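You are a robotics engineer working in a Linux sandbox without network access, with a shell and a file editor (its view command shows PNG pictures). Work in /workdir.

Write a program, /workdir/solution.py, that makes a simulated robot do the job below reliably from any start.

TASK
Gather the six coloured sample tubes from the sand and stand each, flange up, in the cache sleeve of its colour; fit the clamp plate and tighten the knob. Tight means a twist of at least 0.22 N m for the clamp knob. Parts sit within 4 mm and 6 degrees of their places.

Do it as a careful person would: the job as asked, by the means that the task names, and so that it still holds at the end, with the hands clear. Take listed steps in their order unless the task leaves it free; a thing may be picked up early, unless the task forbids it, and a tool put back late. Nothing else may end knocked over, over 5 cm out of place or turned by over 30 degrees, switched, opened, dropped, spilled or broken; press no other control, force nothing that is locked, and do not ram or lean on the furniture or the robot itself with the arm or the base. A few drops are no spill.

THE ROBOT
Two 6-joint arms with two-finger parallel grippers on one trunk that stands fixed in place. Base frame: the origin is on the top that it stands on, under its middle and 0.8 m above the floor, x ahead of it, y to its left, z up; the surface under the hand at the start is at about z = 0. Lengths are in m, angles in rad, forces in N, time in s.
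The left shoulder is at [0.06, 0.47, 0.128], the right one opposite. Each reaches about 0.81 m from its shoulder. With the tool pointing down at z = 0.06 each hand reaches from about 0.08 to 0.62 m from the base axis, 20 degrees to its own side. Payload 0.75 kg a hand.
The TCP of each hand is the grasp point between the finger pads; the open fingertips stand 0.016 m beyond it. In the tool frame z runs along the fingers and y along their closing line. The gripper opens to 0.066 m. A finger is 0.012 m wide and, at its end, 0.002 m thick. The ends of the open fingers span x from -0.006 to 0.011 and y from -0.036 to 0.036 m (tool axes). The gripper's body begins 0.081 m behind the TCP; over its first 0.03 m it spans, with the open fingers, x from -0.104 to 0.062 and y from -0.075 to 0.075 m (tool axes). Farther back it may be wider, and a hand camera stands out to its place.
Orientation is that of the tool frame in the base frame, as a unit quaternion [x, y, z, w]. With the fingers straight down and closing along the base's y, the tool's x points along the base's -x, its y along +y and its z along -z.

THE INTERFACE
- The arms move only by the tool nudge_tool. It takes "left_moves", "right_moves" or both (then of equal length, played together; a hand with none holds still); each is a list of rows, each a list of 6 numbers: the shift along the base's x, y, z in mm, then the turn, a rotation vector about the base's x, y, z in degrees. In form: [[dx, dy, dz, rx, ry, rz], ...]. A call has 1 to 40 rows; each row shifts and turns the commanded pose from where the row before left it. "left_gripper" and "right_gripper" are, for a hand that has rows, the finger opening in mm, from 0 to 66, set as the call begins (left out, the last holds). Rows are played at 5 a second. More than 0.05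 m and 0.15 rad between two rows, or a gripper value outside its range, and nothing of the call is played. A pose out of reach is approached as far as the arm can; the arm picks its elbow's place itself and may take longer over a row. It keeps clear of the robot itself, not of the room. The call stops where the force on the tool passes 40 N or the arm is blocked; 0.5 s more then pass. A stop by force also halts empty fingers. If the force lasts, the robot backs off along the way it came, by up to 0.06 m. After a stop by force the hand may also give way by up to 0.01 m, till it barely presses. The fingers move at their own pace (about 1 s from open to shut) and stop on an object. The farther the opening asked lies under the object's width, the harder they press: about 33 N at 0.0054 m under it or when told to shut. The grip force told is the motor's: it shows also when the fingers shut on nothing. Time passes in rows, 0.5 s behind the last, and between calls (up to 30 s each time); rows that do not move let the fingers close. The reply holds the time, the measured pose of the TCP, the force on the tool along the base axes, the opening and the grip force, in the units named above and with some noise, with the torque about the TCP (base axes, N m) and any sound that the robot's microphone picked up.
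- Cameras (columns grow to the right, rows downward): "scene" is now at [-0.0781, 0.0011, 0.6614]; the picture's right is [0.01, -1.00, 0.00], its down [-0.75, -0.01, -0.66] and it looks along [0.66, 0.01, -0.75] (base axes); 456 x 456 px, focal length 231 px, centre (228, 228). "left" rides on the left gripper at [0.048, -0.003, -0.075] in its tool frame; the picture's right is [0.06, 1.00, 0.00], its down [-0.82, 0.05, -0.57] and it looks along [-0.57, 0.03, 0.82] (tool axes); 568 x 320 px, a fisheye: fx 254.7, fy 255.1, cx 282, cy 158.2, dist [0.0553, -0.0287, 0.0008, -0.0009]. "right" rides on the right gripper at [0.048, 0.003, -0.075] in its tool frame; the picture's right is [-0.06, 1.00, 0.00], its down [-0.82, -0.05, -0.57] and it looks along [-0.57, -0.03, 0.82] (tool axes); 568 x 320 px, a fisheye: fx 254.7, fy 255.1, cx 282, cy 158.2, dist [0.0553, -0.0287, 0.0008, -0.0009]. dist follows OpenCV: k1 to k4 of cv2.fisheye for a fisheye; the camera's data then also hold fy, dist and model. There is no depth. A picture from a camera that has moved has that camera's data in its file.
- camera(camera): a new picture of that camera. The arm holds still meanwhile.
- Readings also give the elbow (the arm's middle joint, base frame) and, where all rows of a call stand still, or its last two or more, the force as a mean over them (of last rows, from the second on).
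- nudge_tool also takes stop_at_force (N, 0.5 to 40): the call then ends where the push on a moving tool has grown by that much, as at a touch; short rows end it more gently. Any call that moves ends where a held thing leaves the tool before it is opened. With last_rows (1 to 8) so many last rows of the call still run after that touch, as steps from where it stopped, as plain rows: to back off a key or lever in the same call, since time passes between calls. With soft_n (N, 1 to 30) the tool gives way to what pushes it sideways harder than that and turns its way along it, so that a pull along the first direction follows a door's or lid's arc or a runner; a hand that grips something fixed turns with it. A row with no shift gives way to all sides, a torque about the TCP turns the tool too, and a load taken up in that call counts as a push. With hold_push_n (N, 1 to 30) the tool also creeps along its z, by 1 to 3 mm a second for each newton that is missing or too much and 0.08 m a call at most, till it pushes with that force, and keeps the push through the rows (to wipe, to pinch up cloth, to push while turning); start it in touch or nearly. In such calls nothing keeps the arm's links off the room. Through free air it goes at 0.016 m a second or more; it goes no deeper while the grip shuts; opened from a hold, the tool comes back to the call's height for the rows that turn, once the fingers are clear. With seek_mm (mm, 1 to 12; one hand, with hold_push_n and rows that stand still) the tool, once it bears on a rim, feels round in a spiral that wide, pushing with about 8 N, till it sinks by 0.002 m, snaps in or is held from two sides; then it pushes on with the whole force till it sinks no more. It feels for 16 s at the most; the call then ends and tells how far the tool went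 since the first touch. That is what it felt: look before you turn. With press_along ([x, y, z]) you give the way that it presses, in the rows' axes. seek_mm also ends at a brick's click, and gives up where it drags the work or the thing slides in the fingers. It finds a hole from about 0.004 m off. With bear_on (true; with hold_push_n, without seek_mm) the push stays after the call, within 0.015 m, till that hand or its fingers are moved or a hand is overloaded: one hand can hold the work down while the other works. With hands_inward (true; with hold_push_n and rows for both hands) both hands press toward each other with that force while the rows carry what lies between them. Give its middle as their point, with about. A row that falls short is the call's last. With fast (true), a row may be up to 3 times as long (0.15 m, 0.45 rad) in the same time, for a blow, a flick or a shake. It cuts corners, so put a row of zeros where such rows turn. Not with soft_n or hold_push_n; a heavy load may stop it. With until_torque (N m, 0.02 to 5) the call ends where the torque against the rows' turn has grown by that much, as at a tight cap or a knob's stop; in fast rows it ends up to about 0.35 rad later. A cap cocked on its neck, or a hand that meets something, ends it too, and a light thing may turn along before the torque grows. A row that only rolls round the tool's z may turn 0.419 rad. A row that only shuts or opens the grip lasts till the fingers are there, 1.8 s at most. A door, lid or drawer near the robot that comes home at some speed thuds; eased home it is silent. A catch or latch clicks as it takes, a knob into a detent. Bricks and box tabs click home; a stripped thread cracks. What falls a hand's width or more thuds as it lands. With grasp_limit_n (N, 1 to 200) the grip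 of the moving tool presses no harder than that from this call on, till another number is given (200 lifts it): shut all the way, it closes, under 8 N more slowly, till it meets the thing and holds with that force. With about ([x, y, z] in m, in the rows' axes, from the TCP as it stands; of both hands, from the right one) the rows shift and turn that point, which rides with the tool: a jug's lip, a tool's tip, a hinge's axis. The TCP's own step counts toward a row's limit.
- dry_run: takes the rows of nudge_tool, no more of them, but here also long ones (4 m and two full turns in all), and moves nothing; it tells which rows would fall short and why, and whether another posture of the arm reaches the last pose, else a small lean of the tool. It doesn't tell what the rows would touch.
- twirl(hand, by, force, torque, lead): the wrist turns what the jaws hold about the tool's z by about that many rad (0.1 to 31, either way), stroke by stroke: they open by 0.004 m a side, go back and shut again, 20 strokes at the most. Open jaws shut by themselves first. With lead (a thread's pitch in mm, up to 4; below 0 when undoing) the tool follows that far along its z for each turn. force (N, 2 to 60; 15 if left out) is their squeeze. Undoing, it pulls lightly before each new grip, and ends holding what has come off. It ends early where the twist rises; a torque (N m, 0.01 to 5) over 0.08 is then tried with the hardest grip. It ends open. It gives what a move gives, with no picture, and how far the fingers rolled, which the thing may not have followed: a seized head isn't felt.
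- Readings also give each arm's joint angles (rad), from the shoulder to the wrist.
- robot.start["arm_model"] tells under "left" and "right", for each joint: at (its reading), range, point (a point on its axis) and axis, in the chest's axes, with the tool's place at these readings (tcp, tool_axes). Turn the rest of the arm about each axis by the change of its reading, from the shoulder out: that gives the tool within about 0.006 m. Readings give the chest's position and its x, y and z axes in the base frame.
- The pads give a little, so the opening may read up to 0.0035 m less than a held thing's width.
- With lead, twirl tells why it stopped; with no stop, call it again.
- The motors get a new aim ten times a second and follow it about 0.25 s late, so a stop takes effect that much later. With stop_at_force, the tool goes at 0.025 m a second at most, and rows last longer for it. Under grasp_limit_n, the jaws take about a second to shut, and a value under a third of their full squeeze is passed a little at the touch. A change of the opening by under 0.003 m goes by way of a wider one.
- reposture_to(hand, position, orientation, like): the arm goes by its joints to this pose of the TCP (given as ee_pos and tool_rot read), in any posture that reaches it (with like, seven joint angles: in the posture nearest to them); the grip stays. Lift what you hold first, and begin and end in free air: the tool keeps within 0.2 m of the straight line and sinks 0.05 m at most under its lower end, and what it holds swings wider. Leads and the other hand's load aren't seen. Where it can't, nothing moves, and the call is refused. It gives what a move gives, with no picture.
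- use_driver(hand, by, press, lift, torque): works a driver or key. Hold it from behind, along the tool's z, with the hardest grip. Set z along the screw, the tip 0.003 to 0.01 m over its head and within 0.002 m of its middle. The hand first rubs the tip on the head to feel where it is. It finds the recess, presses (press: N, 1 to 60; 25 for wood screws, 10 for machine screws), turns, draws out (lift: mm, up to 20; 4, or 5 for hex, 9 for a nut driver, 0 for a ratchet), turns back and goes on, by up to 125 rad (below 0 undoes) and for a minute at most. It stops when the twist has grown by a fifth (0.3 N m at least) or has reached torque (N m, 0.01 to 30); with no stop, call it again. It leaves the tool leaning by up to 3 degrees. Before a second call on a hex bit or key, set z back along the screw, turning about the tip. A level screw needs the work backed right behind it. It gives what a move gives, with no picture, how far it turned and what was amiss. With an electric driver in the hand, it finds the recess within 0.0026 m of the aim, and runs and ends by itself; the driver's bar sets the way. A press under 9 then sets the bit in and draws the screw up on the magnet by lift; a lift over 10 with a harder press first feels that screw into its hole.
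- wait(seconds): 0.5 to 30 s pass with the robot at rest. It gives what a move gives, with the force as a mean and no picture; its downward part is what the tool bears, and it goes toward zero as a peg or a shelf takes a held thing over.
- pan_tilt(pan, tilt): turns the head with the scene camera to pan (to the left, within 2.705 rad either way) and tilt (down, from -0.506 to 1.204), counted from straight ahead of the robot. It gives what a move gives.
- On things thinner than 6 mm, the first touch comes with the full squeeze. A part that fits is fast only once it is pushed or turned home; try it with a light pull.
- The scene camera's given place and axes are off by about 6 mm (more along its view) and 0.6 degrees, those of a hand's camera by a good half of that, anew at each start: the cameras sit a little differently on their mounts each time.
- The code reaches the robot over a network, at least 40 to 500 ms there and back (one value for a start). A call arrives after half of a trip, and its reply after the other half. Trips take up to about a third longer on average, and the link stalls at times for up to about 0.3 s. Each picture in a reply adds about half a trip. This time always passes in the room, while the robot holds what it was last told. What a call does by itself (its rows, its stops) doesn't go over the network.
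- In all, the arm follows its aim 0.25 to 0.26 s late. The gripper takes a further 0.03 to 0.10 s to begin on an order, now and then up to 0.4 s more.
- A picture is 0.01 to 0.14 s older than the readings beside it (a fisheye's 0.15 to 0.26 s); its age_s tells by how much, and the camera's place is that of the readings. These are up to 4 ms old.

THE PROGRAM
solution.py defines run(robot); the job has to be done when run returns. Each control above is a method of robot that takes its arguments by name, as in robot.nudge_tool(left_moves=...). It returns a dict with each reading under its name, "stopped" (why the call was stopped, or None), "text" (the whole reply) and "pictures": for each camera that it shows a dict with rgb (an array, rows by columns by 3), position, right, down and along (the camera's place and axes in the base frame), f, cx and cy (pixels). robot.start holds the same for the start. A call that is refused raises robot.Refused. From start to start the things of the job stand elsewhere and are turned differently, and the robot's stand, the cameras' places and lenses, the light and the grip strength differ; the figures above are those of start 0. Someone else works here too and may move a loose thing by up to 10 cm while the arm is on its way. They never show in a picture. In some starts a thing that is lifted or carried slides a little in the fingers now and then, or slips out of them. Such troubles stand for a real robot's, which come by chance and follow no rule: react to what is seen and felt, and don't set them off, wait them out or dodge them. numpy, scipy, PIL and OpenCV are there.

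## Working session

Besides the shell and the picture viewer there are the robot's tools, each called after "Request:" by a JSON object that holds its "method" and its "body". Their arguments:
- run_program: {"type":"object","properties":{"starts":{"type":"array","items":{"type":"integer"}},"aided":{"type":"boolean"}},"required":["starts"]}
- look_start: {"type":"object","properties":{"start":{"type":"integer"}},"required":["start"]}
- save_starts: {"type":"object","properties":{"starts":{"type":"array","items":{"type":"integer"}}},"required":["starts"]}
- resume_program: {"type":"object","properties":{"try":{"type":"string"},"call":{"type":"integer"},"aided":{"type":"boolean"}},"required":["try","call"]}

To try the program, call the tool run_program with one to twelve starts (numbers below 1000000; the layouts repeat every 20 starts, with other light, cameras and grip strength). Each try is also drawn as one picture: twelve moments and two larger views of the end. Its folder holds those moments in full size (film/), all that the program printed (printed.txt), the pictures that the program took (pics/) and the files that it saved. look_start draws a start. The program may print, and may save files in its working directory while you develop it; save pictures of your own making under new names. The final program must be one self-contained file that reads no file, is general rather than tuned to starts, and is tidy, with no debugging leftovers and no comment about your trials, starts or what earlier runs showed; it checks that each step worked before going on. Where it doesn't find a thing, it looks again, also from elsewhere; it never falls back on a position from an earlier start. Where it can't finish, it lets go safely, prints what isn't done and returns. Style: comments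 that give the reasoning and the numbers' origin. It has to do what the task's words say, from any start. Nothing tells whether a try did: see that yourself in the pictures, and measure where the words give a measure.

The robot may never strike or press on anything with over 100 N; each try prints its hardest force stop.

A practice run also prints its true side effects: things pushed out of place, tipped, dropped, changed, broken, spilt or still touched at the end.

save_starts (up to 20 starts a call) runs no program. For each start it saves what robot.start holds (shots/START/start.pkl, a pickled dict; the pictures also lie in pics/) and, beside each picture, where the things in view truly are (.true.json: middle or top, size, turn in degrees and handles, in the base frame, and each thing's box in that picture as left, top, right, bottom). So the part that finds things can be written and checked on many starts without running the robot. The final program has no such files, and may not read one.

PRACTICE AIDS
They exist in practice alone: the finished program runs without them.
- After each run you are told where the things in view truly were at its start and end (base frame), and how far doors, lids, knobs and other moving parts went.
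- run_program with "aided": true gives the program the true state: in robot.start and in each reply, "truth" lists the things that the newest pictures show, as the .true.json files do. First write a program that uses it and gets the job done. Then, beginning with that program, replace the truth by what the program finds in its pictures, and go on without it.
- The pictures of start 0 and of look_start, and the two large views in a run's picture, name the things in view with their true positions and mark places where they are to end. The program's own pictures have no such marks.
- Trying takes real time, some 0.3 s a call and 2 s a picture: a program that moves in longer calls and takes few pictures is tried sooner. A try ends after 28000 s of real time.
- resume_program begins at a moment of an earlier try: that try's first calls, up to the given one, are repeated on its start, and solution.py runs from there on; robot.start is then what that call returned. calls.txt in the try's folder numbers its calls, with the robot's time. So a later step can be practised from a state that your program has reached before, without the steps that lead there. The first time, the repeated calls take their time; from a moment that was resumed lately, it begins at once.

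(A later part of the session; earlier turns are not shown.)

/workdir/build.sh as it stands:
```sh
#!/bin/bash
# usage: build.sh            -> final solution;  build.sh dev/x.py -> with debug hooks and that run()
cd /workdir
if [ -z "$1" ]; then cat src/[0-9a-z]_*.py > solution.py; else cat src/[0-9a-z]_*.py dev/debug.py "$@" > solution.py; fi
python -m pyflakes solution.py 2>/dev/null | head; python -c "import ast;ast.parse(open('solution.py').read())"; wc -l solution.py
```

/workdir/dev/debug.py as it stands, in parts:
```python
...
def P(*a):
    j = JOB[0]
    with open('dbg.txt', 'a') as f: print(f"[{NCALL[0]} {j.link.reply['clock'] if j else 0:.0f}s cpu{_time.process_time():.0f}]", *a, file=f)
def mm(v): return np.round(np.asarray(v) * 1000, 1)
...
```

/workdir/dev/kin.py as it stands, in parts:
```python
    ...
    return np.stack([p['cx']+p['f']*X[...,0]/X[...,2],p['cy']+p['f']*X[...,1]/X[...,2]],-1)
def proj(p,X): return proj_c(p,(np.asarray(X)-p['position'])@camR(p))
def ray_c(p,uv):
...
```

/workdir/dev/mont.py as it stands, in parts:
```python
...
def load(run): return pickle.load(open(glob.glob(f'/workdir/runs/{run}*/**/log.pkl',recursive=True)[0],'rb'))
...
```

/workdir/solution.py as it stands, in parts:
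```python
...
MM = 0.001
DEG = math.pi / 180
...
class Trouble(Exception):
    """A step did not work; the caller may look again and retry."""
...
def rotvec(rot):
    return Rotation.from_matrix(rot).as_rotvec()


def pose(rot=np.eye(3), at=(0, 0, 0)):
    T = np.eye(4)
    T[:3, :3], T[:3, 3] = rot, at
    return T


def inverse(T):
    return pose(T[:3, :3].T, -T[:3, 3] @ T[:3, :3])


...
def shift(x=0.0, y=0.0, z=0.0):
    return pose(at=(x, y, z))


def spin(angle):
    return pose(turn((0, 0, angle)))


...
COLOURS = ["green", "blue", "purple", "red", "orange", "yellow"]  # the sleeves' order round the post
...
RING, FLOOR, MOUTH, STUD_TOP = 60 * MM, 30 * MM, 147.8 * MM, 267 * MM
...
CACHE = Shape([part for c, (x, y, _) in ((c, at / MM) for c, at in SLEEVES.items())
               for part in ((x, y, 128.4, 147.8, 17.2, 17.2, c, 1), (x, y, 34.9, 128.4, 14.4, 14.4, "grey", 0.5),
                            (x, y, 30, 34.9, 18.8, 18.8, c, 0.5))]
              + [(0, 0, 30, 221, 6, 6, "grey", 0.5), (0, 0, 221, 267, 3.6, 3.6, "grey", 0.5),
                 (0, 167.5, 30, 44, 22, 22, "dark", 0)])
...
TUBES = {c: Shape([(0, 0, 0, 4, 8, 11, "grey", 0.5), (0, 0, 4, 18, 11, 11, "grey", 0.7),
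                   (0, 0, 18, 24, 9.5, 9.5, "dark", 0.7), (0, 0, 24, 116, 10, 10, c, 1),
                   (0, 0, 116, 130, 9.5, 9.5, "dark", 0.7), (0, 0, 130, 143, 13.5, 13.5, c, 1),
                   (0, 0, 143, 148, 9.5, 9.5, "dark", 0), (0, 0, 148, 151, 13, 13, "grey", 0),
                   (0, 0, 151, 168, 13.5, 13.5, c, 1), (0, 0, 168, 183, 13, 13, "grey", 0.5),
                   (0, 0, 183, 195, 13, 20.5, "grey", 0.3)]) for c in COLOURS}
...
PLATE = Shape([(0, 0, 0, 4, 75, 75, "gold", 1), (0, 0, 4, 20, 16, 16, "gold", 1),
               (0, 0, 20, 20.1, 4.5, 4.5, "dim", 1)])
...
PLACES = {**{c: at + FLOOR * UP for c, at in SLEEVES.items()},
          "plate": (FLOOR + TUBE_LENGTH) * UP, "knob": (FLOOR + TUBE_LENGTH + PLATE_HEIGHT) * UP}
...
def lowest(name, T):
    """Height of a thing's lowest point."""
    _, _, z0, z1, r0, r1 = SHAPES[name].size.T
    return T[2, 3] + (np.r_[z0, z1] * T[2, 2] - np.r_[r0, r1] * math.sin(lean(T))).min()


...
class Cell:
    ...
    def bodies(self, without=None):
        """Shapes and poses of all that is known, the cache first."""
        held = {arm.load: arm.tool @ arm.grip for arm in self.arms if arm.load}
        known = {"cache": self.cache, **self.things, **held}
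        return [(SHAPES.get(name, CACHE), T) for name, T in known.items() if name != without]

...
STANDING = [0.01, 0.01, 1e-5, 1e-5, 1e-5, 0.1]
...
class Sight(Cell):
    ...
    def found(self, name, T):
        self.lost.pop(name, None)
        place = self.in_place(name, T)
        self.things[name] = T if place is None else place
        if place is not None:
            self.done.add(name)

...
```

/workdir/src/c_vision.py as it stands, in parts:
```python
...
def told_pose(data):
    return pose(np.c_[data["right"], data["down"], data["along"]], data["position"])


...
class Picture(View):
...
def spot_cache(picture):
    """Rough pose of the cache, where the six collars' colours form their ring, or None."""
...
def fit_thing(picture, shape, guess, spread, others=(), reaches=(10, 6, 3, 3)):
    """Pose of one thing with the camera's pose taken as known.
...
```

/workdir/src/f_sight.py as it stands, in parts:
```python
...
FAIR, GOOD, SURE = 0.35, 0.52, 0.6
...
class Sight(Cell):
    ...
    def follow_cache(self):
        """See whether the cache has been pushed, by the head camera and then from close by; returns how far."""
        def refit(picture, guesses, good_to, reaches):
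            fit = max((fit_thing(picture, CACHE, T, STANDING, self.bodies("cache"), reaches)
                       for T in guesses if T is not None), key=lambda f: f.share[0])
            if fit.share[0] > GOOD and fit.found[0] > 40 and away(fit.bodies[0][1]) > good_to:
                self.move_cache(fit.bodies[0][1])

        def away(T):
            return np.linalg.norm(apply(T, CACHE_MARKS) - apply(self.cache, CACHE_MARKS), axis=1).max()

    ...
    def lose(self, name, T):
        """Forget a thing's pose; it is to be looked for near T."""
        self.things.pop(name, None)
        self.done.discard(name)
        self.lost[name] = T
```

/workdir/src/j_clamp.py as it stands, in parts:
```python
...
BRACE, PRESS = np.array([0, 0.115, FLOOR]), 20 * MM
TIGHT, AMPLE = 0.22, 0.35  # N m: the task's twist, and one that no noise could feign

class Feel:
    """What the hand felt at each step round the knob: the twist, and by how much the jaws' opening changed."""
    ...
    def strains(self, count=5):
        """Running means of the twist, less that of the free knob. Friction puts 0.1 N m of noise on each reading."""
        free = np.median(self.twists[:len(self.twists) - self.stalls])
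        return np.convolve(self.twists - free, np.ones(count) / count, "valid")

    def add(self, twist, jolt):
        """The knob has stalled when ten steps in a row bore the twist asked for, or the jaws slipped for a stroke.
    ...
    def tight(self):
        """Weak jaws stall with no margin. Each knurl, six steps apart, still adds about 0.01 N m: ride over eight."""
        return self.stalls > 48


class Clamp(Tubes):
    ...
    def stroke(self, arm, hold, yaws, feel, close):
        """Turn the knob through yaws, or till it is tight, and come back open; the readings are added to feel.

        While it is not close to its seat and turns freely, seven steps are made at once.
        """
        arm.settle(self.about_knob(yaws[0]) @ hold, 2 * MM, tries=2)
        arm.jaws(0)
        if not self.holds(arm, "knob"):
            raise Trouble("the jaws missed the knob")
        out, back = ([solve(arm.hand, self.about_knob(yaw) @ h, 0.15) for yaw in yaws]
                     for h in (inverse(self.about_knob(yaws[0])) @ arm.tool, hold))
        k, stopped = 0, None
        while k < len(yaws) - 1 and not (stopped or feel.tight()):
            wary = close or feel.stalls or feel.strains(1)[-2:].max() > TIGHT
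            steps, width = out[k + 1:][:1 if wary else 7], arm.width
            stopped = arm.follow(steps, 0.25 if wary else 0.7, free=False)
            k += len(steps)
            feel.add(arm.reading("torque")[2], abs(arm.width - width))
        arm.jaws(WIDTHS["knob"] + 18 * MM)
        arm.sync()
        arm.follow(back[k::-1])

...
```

View /workdir/v/a.png

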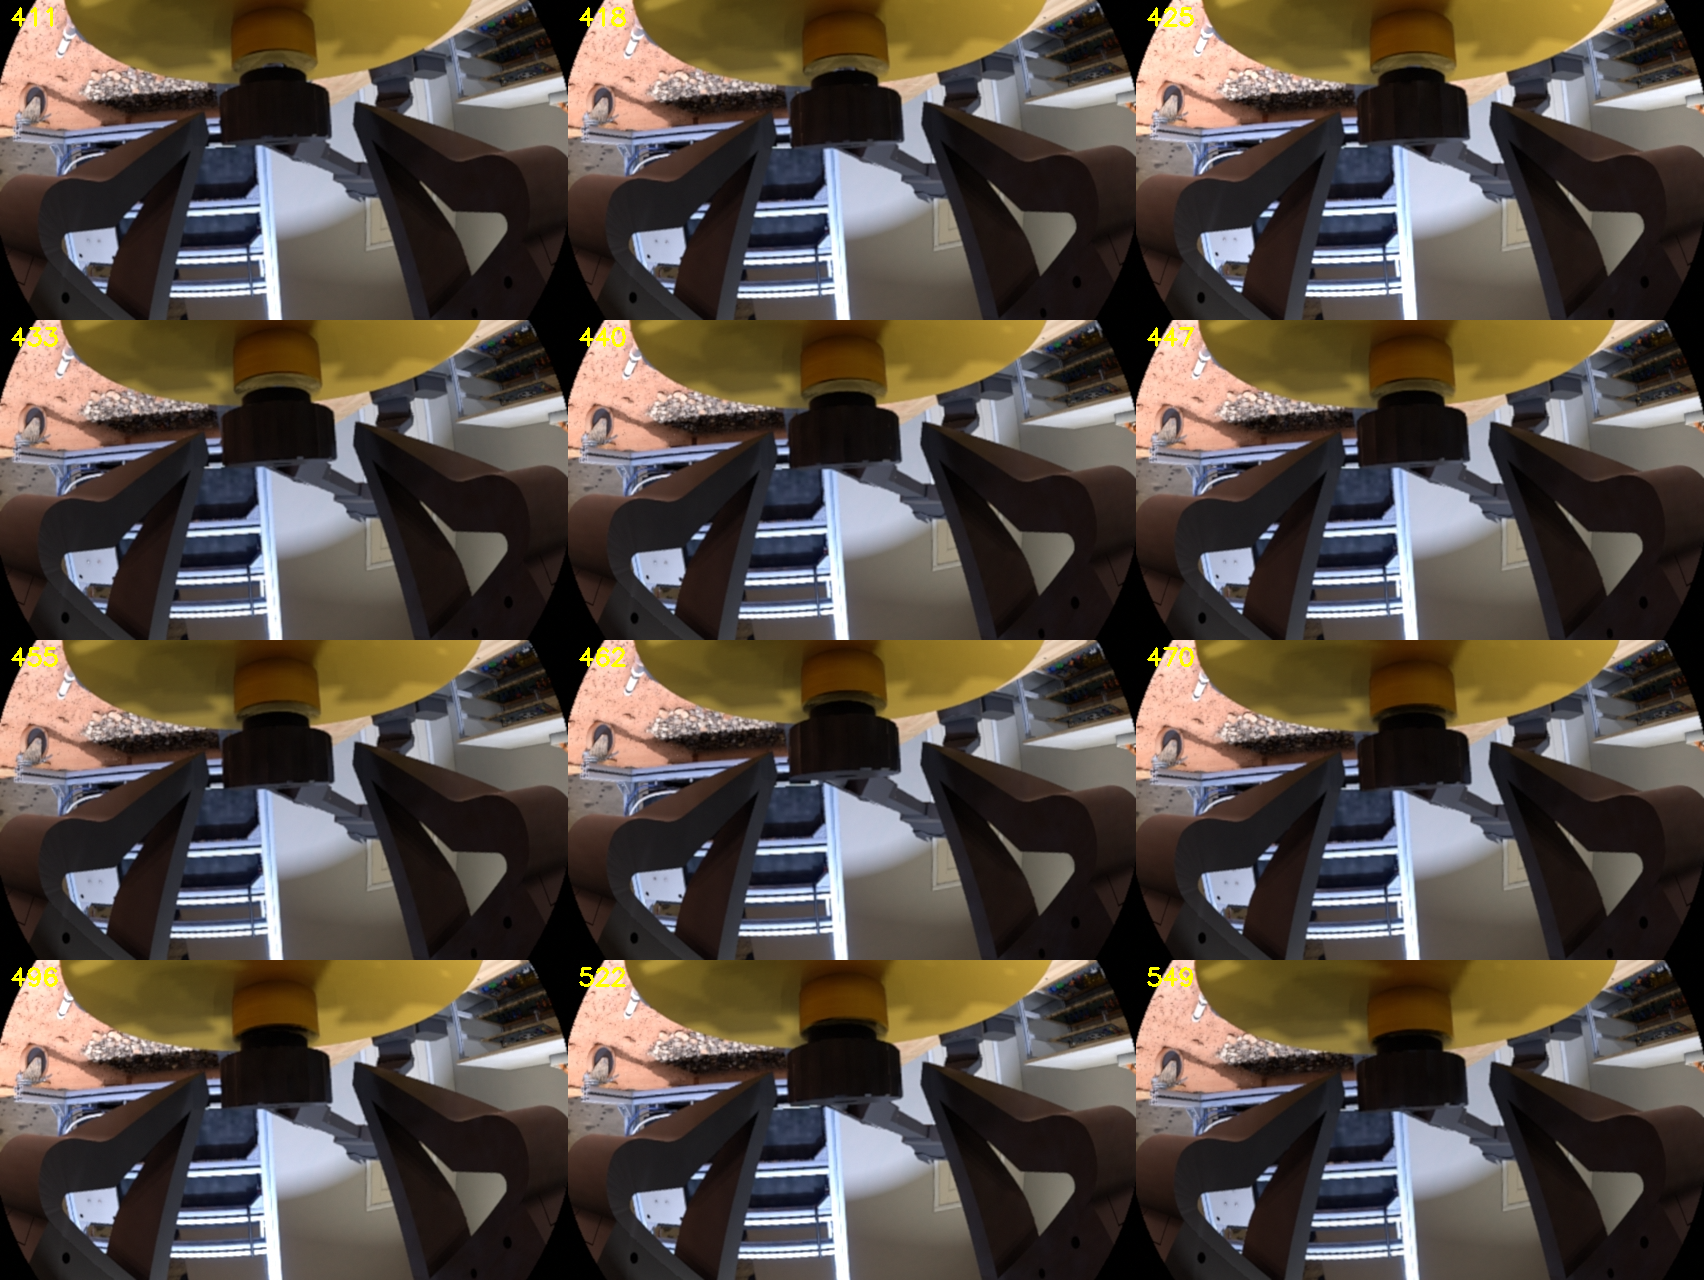

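```bash
cd /workdir && python - <<'E'
import glob, cv2, numpy as np, re, json
n=sorted((int(f.split('/')[-1].split('_')[0]),f) for f in glob.glob('/workdir/runs/029_start71/pics/*.png'))
sel=[(i,f) for i,f in n if 549<=i<=640][:6]
ims=[]
for i,f in sel:
    im=cv2.imread(f); im=cv2.resize(im,(568,320)) if im.shape[0]!=320 else im
    print(i, json.load(open(f[:-3]+'json'))['position'])
    cv2.putText(im,str(i),(10,25),0,0.8,(0,255,255),2); ims.append(im)
cv2.imwrite('/workdir/v/a.png', np.vstack([np.hstack(ims[i:i+3]) for i in range(0,len(ims),3)]))
E
python -c "
import cv2
a=cv2.imread('/workdir/runs/029_start71/film/04_1427s.png'); b=cv2.imread('/workdir/runs/029_start71/film/03_937s.png'); print(a.shape)
import numpy as np
h,w=a.shape[:2]; c=lambda x: cv2.resize(x[int(h*.25):int(h*.62),int(w*.3):int(w*.75)],None,fx=3,fy=3,interpolation=cv2.INTER_CUBIC)
cv2.imwrite('/workdir/v/b.png',np.hstack([c(b),c(a)]))"
```

```text
549 [0.4776, -0.1284, 0.2691]
578 [0.4795, -0.1273, 0.2764]
606 [0.4776, -0.1302, 0.2673]
623 [0.4835, -0.1432, 0.2746]
624 [0.4835, -0.1432, 0.2747]
631 [-0.0772, -0.0016, 0.6626]
(400, 640, 3)
```

View /workdir/v/a.png

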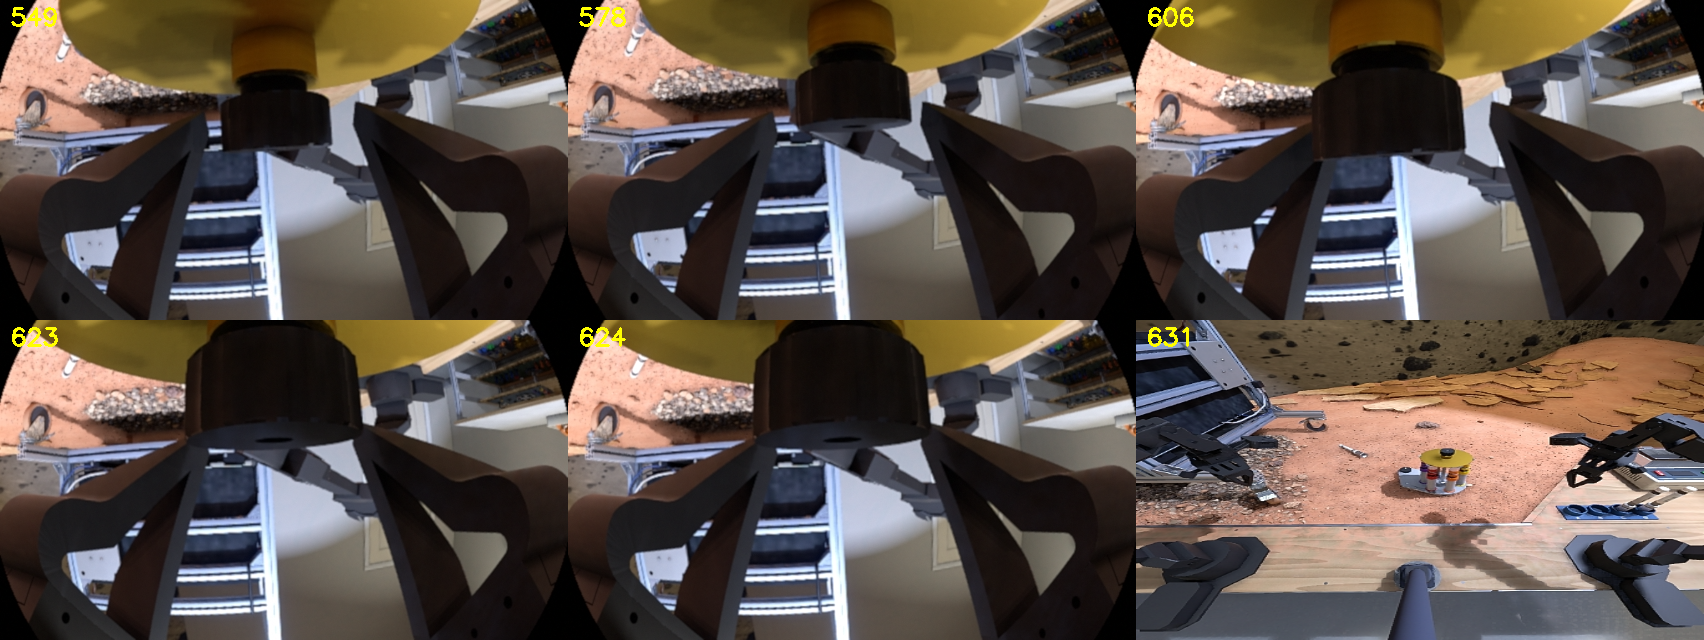

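View /workdir/v/b.png

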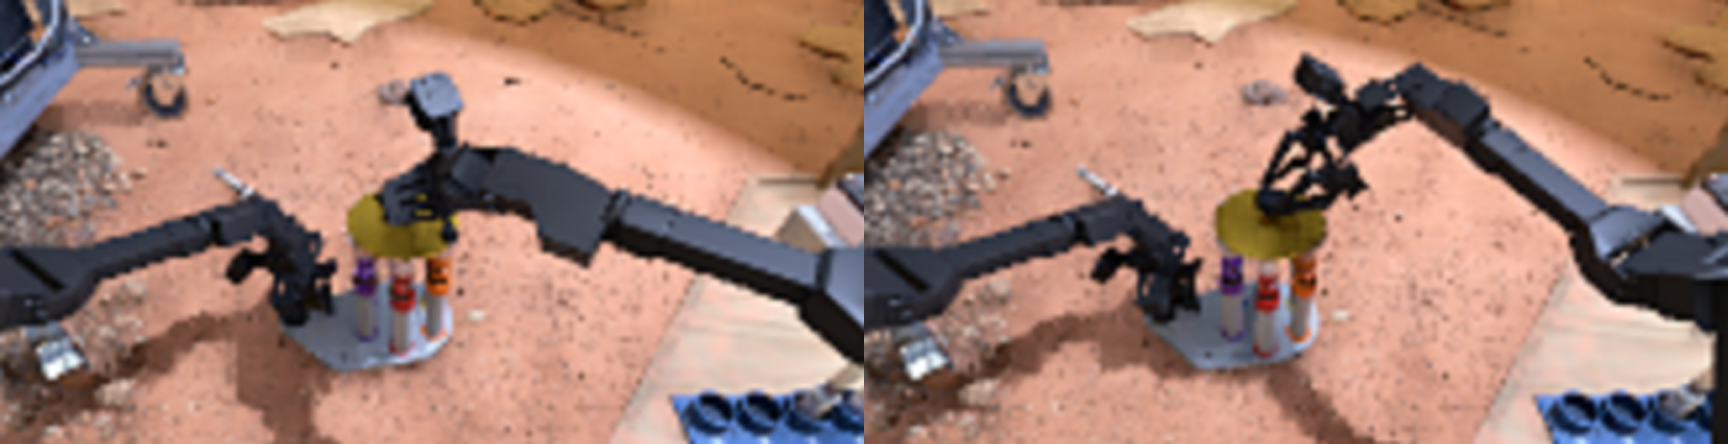

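```bash
cd /workdir && sed -n '/^def spot_cache/,/^def spot_knob/p' src/c_vision.py | head -70; sed -n '/^def fit_thing/,/^def /p' src/c_vision.py; sed -n '/def bodies/,/^$/p;/def move_cache/,/^$/p' src/e_cell.py; sed -n '/^CACHE = /,+12p' src/b_things.py; ls runs/029_start71/pics | grep png | sort -n | awk -F_ '$1>620 && $1<670' | tr '\n' ' '
```

```text
def spot_cache(picture):
    """Rough pose of the cache, where the six collars' colours form their ring, or None."""
    plan = Plan(picture, MOUTH - 8 * MM)
    r = np.hypot(*Plan.stencil(0.035))
    blobs = {c: np.clip(Plan.contrast(plan.paint(c), r < 0.017, (r > 0.026) & (r < 0.035)), 0, 0.6) for c in COLOURS}
    yaws = np.arange(0, 360, 4) * DEG
    scores = np.array([sum(np.roll(blobs[c], -np.round(apply(spin(yaw), at)[:2] / Plan.CELL).astype(int), (0, 1))
                           for c, at in SLEEVES.items()) for yaw in yaws])
    k, i, j = np.unravel_index(scores.argmax(), scores.shape)
    # A collar scores 0.6 at most, so this takes three of them.
    return shift(*plan.points[i, j, :2]) @ spin(yaws[k]) if scores.max() > 1.4 else None


def spot_tube(plan, colour, count):
    """Rough poses of a lying tube by its coloured stretches, each with the flange at either end."""
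    x, y = Plan.stencil(0.105)
    shape, image, yaws, scores = TUBES[colour], plan.paint(colour), np.arange(0, 360, 6) * DEG, []
    painted = shape.size[shape.paint == PAINTS.index(colour)]
    for yaw in yaws:
        along = x * math.cos(yaw) + y * math.sin(yaw) + TUBE_LENGTH / 2
        aside = np.abs(y * math.cos(yaw) - x * math.sin(yaw))
        mask = sum((along > z0) & (along < z1) & (aside < r) for _, _, z0, z1, r, _ in painted)
        scores.append(Plan.contrast(image, mask, (along > 0) & (along < TUBE_LENGTH) & (aside < 0.024) & (mask == 0)))
    scores = np.array(scores)
    poses = []
    for cell in plan.peaks(scores.max(0), count):
        near = np.linalg.norm(plan.points - plan.points[cell], axis=2) < 0.05
        best = scores[:, cell[0], cell[1]].argmax()
        for k in (best, (best + len(yaws) // 2) % len(yaws)):
            poses.append(lying(*plan.points[near][scores[k][near].argmax(), :2], yaws[k]))
    return poses


def spot_plate(plan, count):
    """Rough poses of the plate, by round patches of gold in the plan's plane."""
    r = np.hypot(*Plan.stencil(0.09))
    score = Plan.contrast(plan.paint("gold"), r < 0.075, (r > 0.08) & (r < 0.09))
    return [shift(*plan.points[cell]) for cell in plan.peaks(score, count)]


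def blackness(picture, middles):
    """How much darker a ball of the knob's size at each point looks than what is round it, as a logarithm."""
    across = np.cross(middles - picture.camera[:3, 3], picture.camera[:3, 0])
    axes = np.stack([across, np.cross(middles - picture.camera[:3, 3], across)], 1)
    ring = np.array([heading(a)[:2] for a in YAWS[::3]]) @ (axes / np.linalg.norm(axes, axis=2, keepdims=True))
    light = np.log(cv2.blur(picture.rgb.max(-1), (3, 3)) + 0.05)
    inner, outer = (sample(light, picture.pixels(middles[:, None] + r * ring)) for r in (0.012, 0.028))
    # The percentiles let a glint on the knob pass, and a black finger beside it.
    return np.percentile(outer, 40, axis=1) - np.percentile(inner, 70, axis=1)


def spot_knob(picture, middles, count):
def fit_thing(picture, shape, guess, spread, others=(), reaches=(10, 6, 3, 3)):
    """Pose of one thing with the camera's pose taken as known.

    spread: shifts in m along the base's axes, then turns about them round the thing's middle.
    """
    middle = shift(*apply(guess, shape.middle))
    camera = picture.camera
    return Fit(picture, lambda x: (camera, [(shape, middle @ small(x) @ inverse(middle) @ guess), *others]),
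               spread, 1, reaches)


def fit_camera(picture, camera, bodies, spread, reaches=(10, 6, 3, 3)):
    def move_cache(self, T):
        """Take T as the cache's pose; what rests on it goes along."""
        change, self.cache = T @ inverse(self.cache), T
        for name, thing in self.things.items():
            if lowest(name, thing) > FLOOR - 5 * MM:
                self.things[name] = change @ thing

    def bodies(self, without=None):
        """Shapes and poses of all that is known, the cache first."""
        held = {arm.load: arm.tool @ arm.grip for arm in self.arms if arm.load}
        known = {"cache": self.cache, **self.things, **held}
        return [(SHAPES.get(name, CACHE), T) for name, T in known.items() if name != without]

CACHE = Shape([part for c, (x, y, _) in ((c, at / MM) for c, at in SLEEVES.items())
               for part in ((x, y, 128.4, 147.8, 17.2, 17.2, c, 1), (x, y, 34.9, 128.4, 14.4, 14.4, "grey", 0.5),
                            (x, y, 30, 34.9, 18.8, 18.8, c, 0.5))]
              + [(0, 0, 30, 221, 6, 6, "grey", 0.5), (0, 0, 221, 267, 3.6, 3.6, "grey", 0.5),
                 (0, 167.5, 30, 44, 22, 22, "dark", 0)])
# A tube's origin is its tip, and z points to the flange.
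TUBE_LENGTH = 195 * MM
TUBES = {c: Shape([(0, 0, 0, 4, 8, 11, "grey", 0.5), (0, 0, 4, 18, 11, 11, "grey", 0.7),
                   (0, 0, 18, 24, 9.5, 9.5, "dark", 0.7), (0, 0, 24, 116, 10, 10, c, 1),
                   (0, 0, 116, 130, 9.5, 9.5, "dark", 0.7), (0, 0, 130, 143, 13.5, 13.5, c, 1),
                   (0, 0, 143, 148, 9.5, 9.5, "dark", 0), (0, 0, 148, 151, 13, 13, "grey", 0),
                   (0, 0, 151, 168, 13.5, 13.5, c, 1), (0, 0, 168, 183, 13, 13, "grey", 0.5),
                   (0, 0, 183, 195, 13, 20.5, "grey", 0.3)]) for c in COLOURS}
623_right.png 624_right.png 631_scene.png 633_left.png 635_right.png 637_right.png 639_right.png 643_scene.png 645_left.png 647_right.png 649_left.png 651_left.png 653_left.png 655_left.png 658_scene.png 660_left.png 662_left.png 664_left.png 667_scene.png 669_right.png 
```

```bash
cd /workdir && sed -n '/^class Picture/,/^class Fit/p' src/c_vision.py | head -60; sed -n '/^def told_pose/,+5p' src/*.py; cat > dev/t26.py <<'E'
import sys, json, numpy as np, cv2
sys.path.insert(0, '/workdir')
from solution import *
np.set_printoptions(precision=3, suppress=True)
def load(f):
    d = json.load(open(f + '.json')); d['rgb'] = cv2.imread(f + '.png')[..., ::-1].copy(); return d
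D = '/workdir/runs/029_start71/pics/'
d = load(D + '631_scene'); p = Picture(d, told_pose(d), [])
g = spot_cache(p); print('spot', None if g is None else (g[:3, 3], np.degrees(rotvec(g[:3, :3]))))
true = shift(.471, -.085) @ spin(-41 * DEG); stale = shift(.463, -.05)
def others(T): return [(TUBES[c], T @ shift(*PLACES[c])) for c in COLOURS] + [(PLATE, T @ shift(*PLACES['plate']))]
for name, T in (('true', true), ('stale', stale), ('spot', g)):
    if T is None: continue
    for o in (others(stale), others(T)):
        f = fit_thing(p, CACHE, T, STANDING, o, (4, 3, 2)); R = f.bodies[0][1]
        print(name, np.round(f.share, 2), round(f.found[0]), R[:2, 3], np.degrees(rotvec(R[:3, :3]))[2].round())
cv2.imwrite('/workdir/v/a.png', np.hstack([cv2.resize(cv2.imread(D + '631_scene.png')[170:300, 200:330], (320, 320)), cv2.imread(D + '633_left.png'), cv2.imread(D + '635_right.png')]))
E
python dev/t26.py
```

```text
class Picture(View):
    def __init__(self, data, camera, pieces):
        super().__init__(Lens(data), camera, pieces)
        self.rgb = data["rgb"].astype(np.float32) / 255
        self.white = max(np.percentile(self.rgb[..., 1], 99.5), 0.8)  # the exposure dims a picture after it has clipped
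        self.like = likeness(self.rgb, self.white)


class Edges:
    """Points on one body's outline where the paint changes, each with the three likeliest edges near it."""

    def __init__(self, picture, bodies, index, reach):
        shape, T = bodies[index]
        eye = picture.camera[:3, 3]
        part, along, angle, flank = shape.outline(apply(inverse(T), eye), picture.lens.focal[0] / 2.5)
        local = shape.points(part, along, angle)
        keep = picture.sees(apply(T, local), bodies)
        part, along, angle, flank, local = (a[keep] for a in (part, along, angle, flank, local))
        uv = picture.pixels(apply(T, local))
        tangent = picture.pixels(apply(T, shape.points(part, along + flank * 1e-3, angle + (1 - flank) * 1e-3))) - uv
        tangent /= np.linalg.norm(tangent, axis=1, keepdims=True) + 1e-12
        normal = np.c_[tangent[:, 1], -tangent[:, 0]]
        # An edge is of use only with one paint for 1.5 px on either side of it.
        a2, a, b, b2 = (first_hit(bodies, eye, picture.rays(uv + e * normal))[1] for e in (-1.5, -0.3, 0.3, 1.5))
        own = shape.paint[part]
        normal[b == own] *= -1
        keep = (a != b) & (a == a2) & (b == b2) & ((a == own) | (b == own))
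        beyond = np.where(b == own, a, b)[keep]
        self.local, self.uv, self.normal = local[keep], uv[keep], normal[keep]
        self.weight, self.paint, self.free = shape.weight[part[keep]], own[keep], beyond < 0
        self.offset = self.score = np.zeros((0, 3))
        if keep.any():
            self.search(picture, tangent[keep], beyond, reach)

    def search(self, picture, tangent, beyond, reach):
        """Score each peak of contrast along the normals by the paints 2 px before and behind it."""
        s = np.arange(-reach - 2, reach + 2.01, 0.5)
        line = self.uv[:, None] + s[:, None] * self.normal[:, None]
        profile = sum(sample(picture.rgb, line + e * tangent[:, None]) for e in (-1, 0, 1)) / 3
        like, rows = likeness(profile, picture.white), np.arange(len(line))
        inner, outer = like[self.paint, rows], np.where(self.free[:, None], 1, like[beyond, rows])
        g = np.linalg.norm(profile[:, 2:] - profile[:, :-2], axis=2)
        g = (g[:, :-2] + 2 * g[:, 1:-1] + g[:, 2:]) / 4
        g0, g1, g2 = g[:, 1:-3], g[:, 2:-2], g[:, 3:-1]
        # A colour has to end at its edge; grey may go on as bright sand, and a dim face borders on dark ones.
        ends = np.array([1.0] * len(COLOURS) + [0.9, 0.8, 0.8, 0.0])[self.paint, None]
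        score = (((g1 > g0) & (g1 >= g2)) * g1 / (g1 + 0.05) * (0.05 + inner[:, :-8])
                 * (1.05 - ends * inner[:, 8:]) * (0.3 + 0.7 * outer[:, 8:]))
        offset = s[4:-4] + np.clip(0.25 * (g0 - g2) / np.minimum(g0 - 2 * g1 + g2, -1e-6), -0.5, 0.5)
        best = np.argsort(-score, 1)[:, :3]
        self.offset, self.score = np.take_along_axis(offset, best, 1), np.take_along_axis(score, best, 1)

    def match(self, at, blur):
        """The offset that each point is drawn to from at, and how firmly."""
        p = self.score * np.exp(-0.5 * ((self.offset - at[:, None]) / blur) ** 2)
        total = p.sum(1)
        return (p * self.offset).sum(1) / (total + 1e-12), self.weight * total / (total + 0.1)


class Fit:
def told_pose(data):
    return pose(np.c_[data["right"], data["down"], data["along"]], data["position"])


def hidden(pieces, eye, points):
    """Which points the gripper pieces hide from the eye."""
spot (array([ 0.468, -0.085,  0.   ]), array([  0.,   0., -40.]))
true [0.57] 36 [ 0.471 -0.084] -39.0
true [0.61] 45 [ 0.472 -0.085] -40.0
stale [0.28] 17 [ 0.454 -0.052] -4.0
stale [0.28] 17 [ 0.454 -0.052] -4.0
spot [0.58] 36 [ 0.471 -0.084] -39.0
spot [0.62] 41 [ 0.472 -0.085] -40.0
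```

View /workdir/v/a.png

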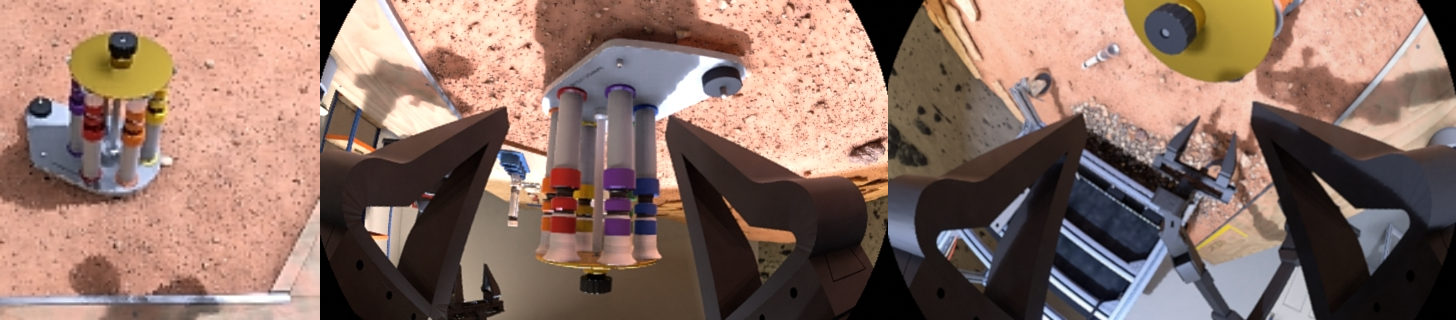

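```bash
cd /workdir && cp -r src src_bak_029 && python - <<'E'
p='src/j_clamp.py'; s=open(p).read()
def sub(a,b):
    global s
    assert s.count(a)==1, a
    s=s.replace(a,b)
sub('''TIGHT, AMPLE = 0.22, 0.35  # N m: the task's twist, and one that no noise could feign''','''TIGHT, AMPLE = 0.22, 0.3  # N m: the task's twist, and one that is over it by twice the noise of a mean of five''')
sub('''        """Weak jaws stall with no margin. Each knurl, six steps apart, still adds about 0.01 N m: ride over eight."""
        return self.stalls > 48
''','''        """Each knurl that the jaws ride over, six steps apart, still adds about 0.01 N m.

        Weak jaws need eight of them for a margin. Strong ones have it already, and would only drag the cache along.
        """
        return self.stalls >= (10 if self.strains().max() > AMPLE else 50)
''')
sub('''        While it is not close to its seat and turns freely, seven steps are made at once.
''','''        While it is not close to its seat and turns freely, seven steps are made at once. Stalled, it rolls along
        the pad that sticks and takes the cache with it, so after ten such steps it has to be looked at again.
''')
sub('''        k, stopped = 0, None
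        while k < len(yaws) - 1 and not (stopped or feel.tight()):''','''        k, stopped, stalls = 0, None, feel.stalls
        while k < len(yaws) - 1 and feel.stalls < stalls + 10 and not (stopped or feel.tight()):''')
open(p,'w').write(s)
p='src/f_sight.py'; s=open(p).read()
sub('''        def refit(picture, guesses, good_to, reaches):
            fit = max((fit_thing(picture, CACHE, T, STANDING, self.bodies("cache"), reaches)
                       for T in guesses if T is not None), key=lambda f: f.share[0])
            if fit.share[0] > GOOD and fit.found[0] > 40 and away(fit.bodies[0][1]) > good_to:
''','''        def refit(picture, guesses, good_to, reaches):
            fit = max((fit_thing(picture, CACHE, T, STANDING, self.bodies("cache", T), reaches)
                       for T in guesses if T is not None), key=lambda f: f.share[0])
            if fit.share[0] > GOOD and fit.found[0] > 30 and away(fit.bodies[0][1]) > good_to:
''')
open(p,'w').write(s)
p='src/e_cell.py'; s=open(p).read()
sub('''    def move_cache(self, T):
        """Take T as the cache's pose; what rests on it goes along."""
        change, self.cache = T @ inverse(self.cache), T
        for name, thing in self.things.items():
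            if lowest(name, thing) > FLOOR - 5 * MM:
                self.things[name] = change @ thing

    def bodies(self, without=None):
        """Shapes and poses of all that is known, the cache first."""
        held = {arm.load: arm.tool @ arm.grip for arm in self.arms if arm.load}
        known = {"cache": self.cache, **self.things, **held}
''','''    def riding(self, T):
        """The poses of what rests on the cache, were that at T."""
        return {name: T @ inverse(self.cache) @ thing for name, thing in self.things.items()
                if lowest(name, thing) > FLOOR - 5 * MM}

    def move_cache(self, T):
        self.things.update(self.riding(T))
        self.cache = T

    def bodies(self, without=None, cache=None):
        """Shapes and poses of all that is known, the cache first; or as they would be with the cache at that pose."""
        held = {arm.load: arm.tool @ arm.grip for arm in self.arms if arm.load}
        along = {} if cache is None else {"cache": cache, **self.riding(cache)}
        known = {"cache": self.cache, **self.things, **along, **held}
''')
open(p,'w').write(s)
E
cat > dev/x9.py <<'E'
# fault: at the last look of the first tightening, the cache is believed 35 mm and 35 degrees off and the knob is lost
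FEEL = [None]; INJ = [False]
_st9 = Clamp.stroke
def stroke9(self, arm, hold, yaws, feel, close):
    FEEL[0] = feel
    try: return _st9(self, arm, hold, yaws, feel, close)
    finally: P('feel stalls', feel.stalls, 'max', feel.strains().max().round(2), 'tight', feel.tight())
Clamp.stroke = stroke9
_kg9 = Clamp.knob_gap
def kg9(self, arm):
    over = _kg9(self, arm)
    if FEEL[0] and FEEL[0].tight() and not INJ[0]:
        INJ[0] = True; P('INJECT over', mm(over))
        self.move_cache(shift(-0.01, 0.035) @ self.cache @ spin(35 * DEG))
        self.lose("knob", self.things["knob"])
        raise Trouble("the knob is not seen on the stud")
    return over
Clamp.knob_gap = kg9
E
./build.sh; awk 'length>120' solution.py | head; python - <<'E'
import pickle, numpy as np, sys
sys.path.insert(0,'/workdir')
import solution as s
S = pickle.load(open('/workdir/dev/steps25.pkl','rb'))
for n,R in S.items():
    f=s.Feel(); first=None; fm=0
    for st,tot,m,j,c in R:
        f.add(np.float64(m), j/1000)
        if tot<2165: fm=max(fm,f.strains()[-1])
        if f.stalls and first is None: first=tot
        if f.tight(): break
    print(n[2:3],n[9:], f'free {fm:.2f}', first, tot, f.stalls, f.strains().max().round(2), end=' | ')
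E
./build.sh dev/x9.py
```

```text
2180 solution.py
4 20 free 0.07 2214.0 2214.0 2 0.38 | 4 21 free 0.13 2212.0 2213.0 3 0.34 | 4 22 free 0.10 2202.0 2207.0 48 0.2 | 4 23 free 0.11 None 2208.0 0 0.3 | 4 24 free 0.13 2214.0 2214.0 2 0.29 | 4 25 free 0.14 None 2203.0 0 0.2 | 4 26 free 0.10 None 2211.0 0 0.29 | 4 27 free 0.12 2214.0 2219.0 45 0.24 | 4 28 free 0.12 2201.0 2207.0 34 0.31 | 4 29 free 0.13 2207.0 2212.0 50 0.25 | 4 30 free 0.10 2208.0 2210.0 7 0.32 | 4 33 free 0.11 None 2212.0 0 0.21 | 7 34 free 0.10 2223.0 2224.0 4 0.31 | 7 40 free 0.11 2214.0 2220.0 34 0.28 | 7 41 free 0.14 2210.0 2210.0 1 0.28 | 7 42 free 0.11 2210.0 2210.0 1 0.27 | 7 43 free 0.12 2211.0 2219.0 47 0.33 | 7 44 free 0.18 2212.0 2215.0 5 0.34 | 7 46 free 0.08 2207.0 2211.0 2 0.42 | 7 47 free 0.13 2215.0 2215.0 1 0.3 | 8 1 free 0.13 2203.0 2203.0 3 0.37 | 8 28 free 0.12 2200.0 2200.0 1 0.2 | 8 40 free 0.09 2209.0 2209.0 1 0.22 | 8 42 free 0.15 2216.0 2216.0 1 0.26 | 8 43 free 0.11 2207.0 2207.0 1 0.25 | 8 49 free 0.14 2212.0 2212.0 1 0.29 | 2354 solution.py
```

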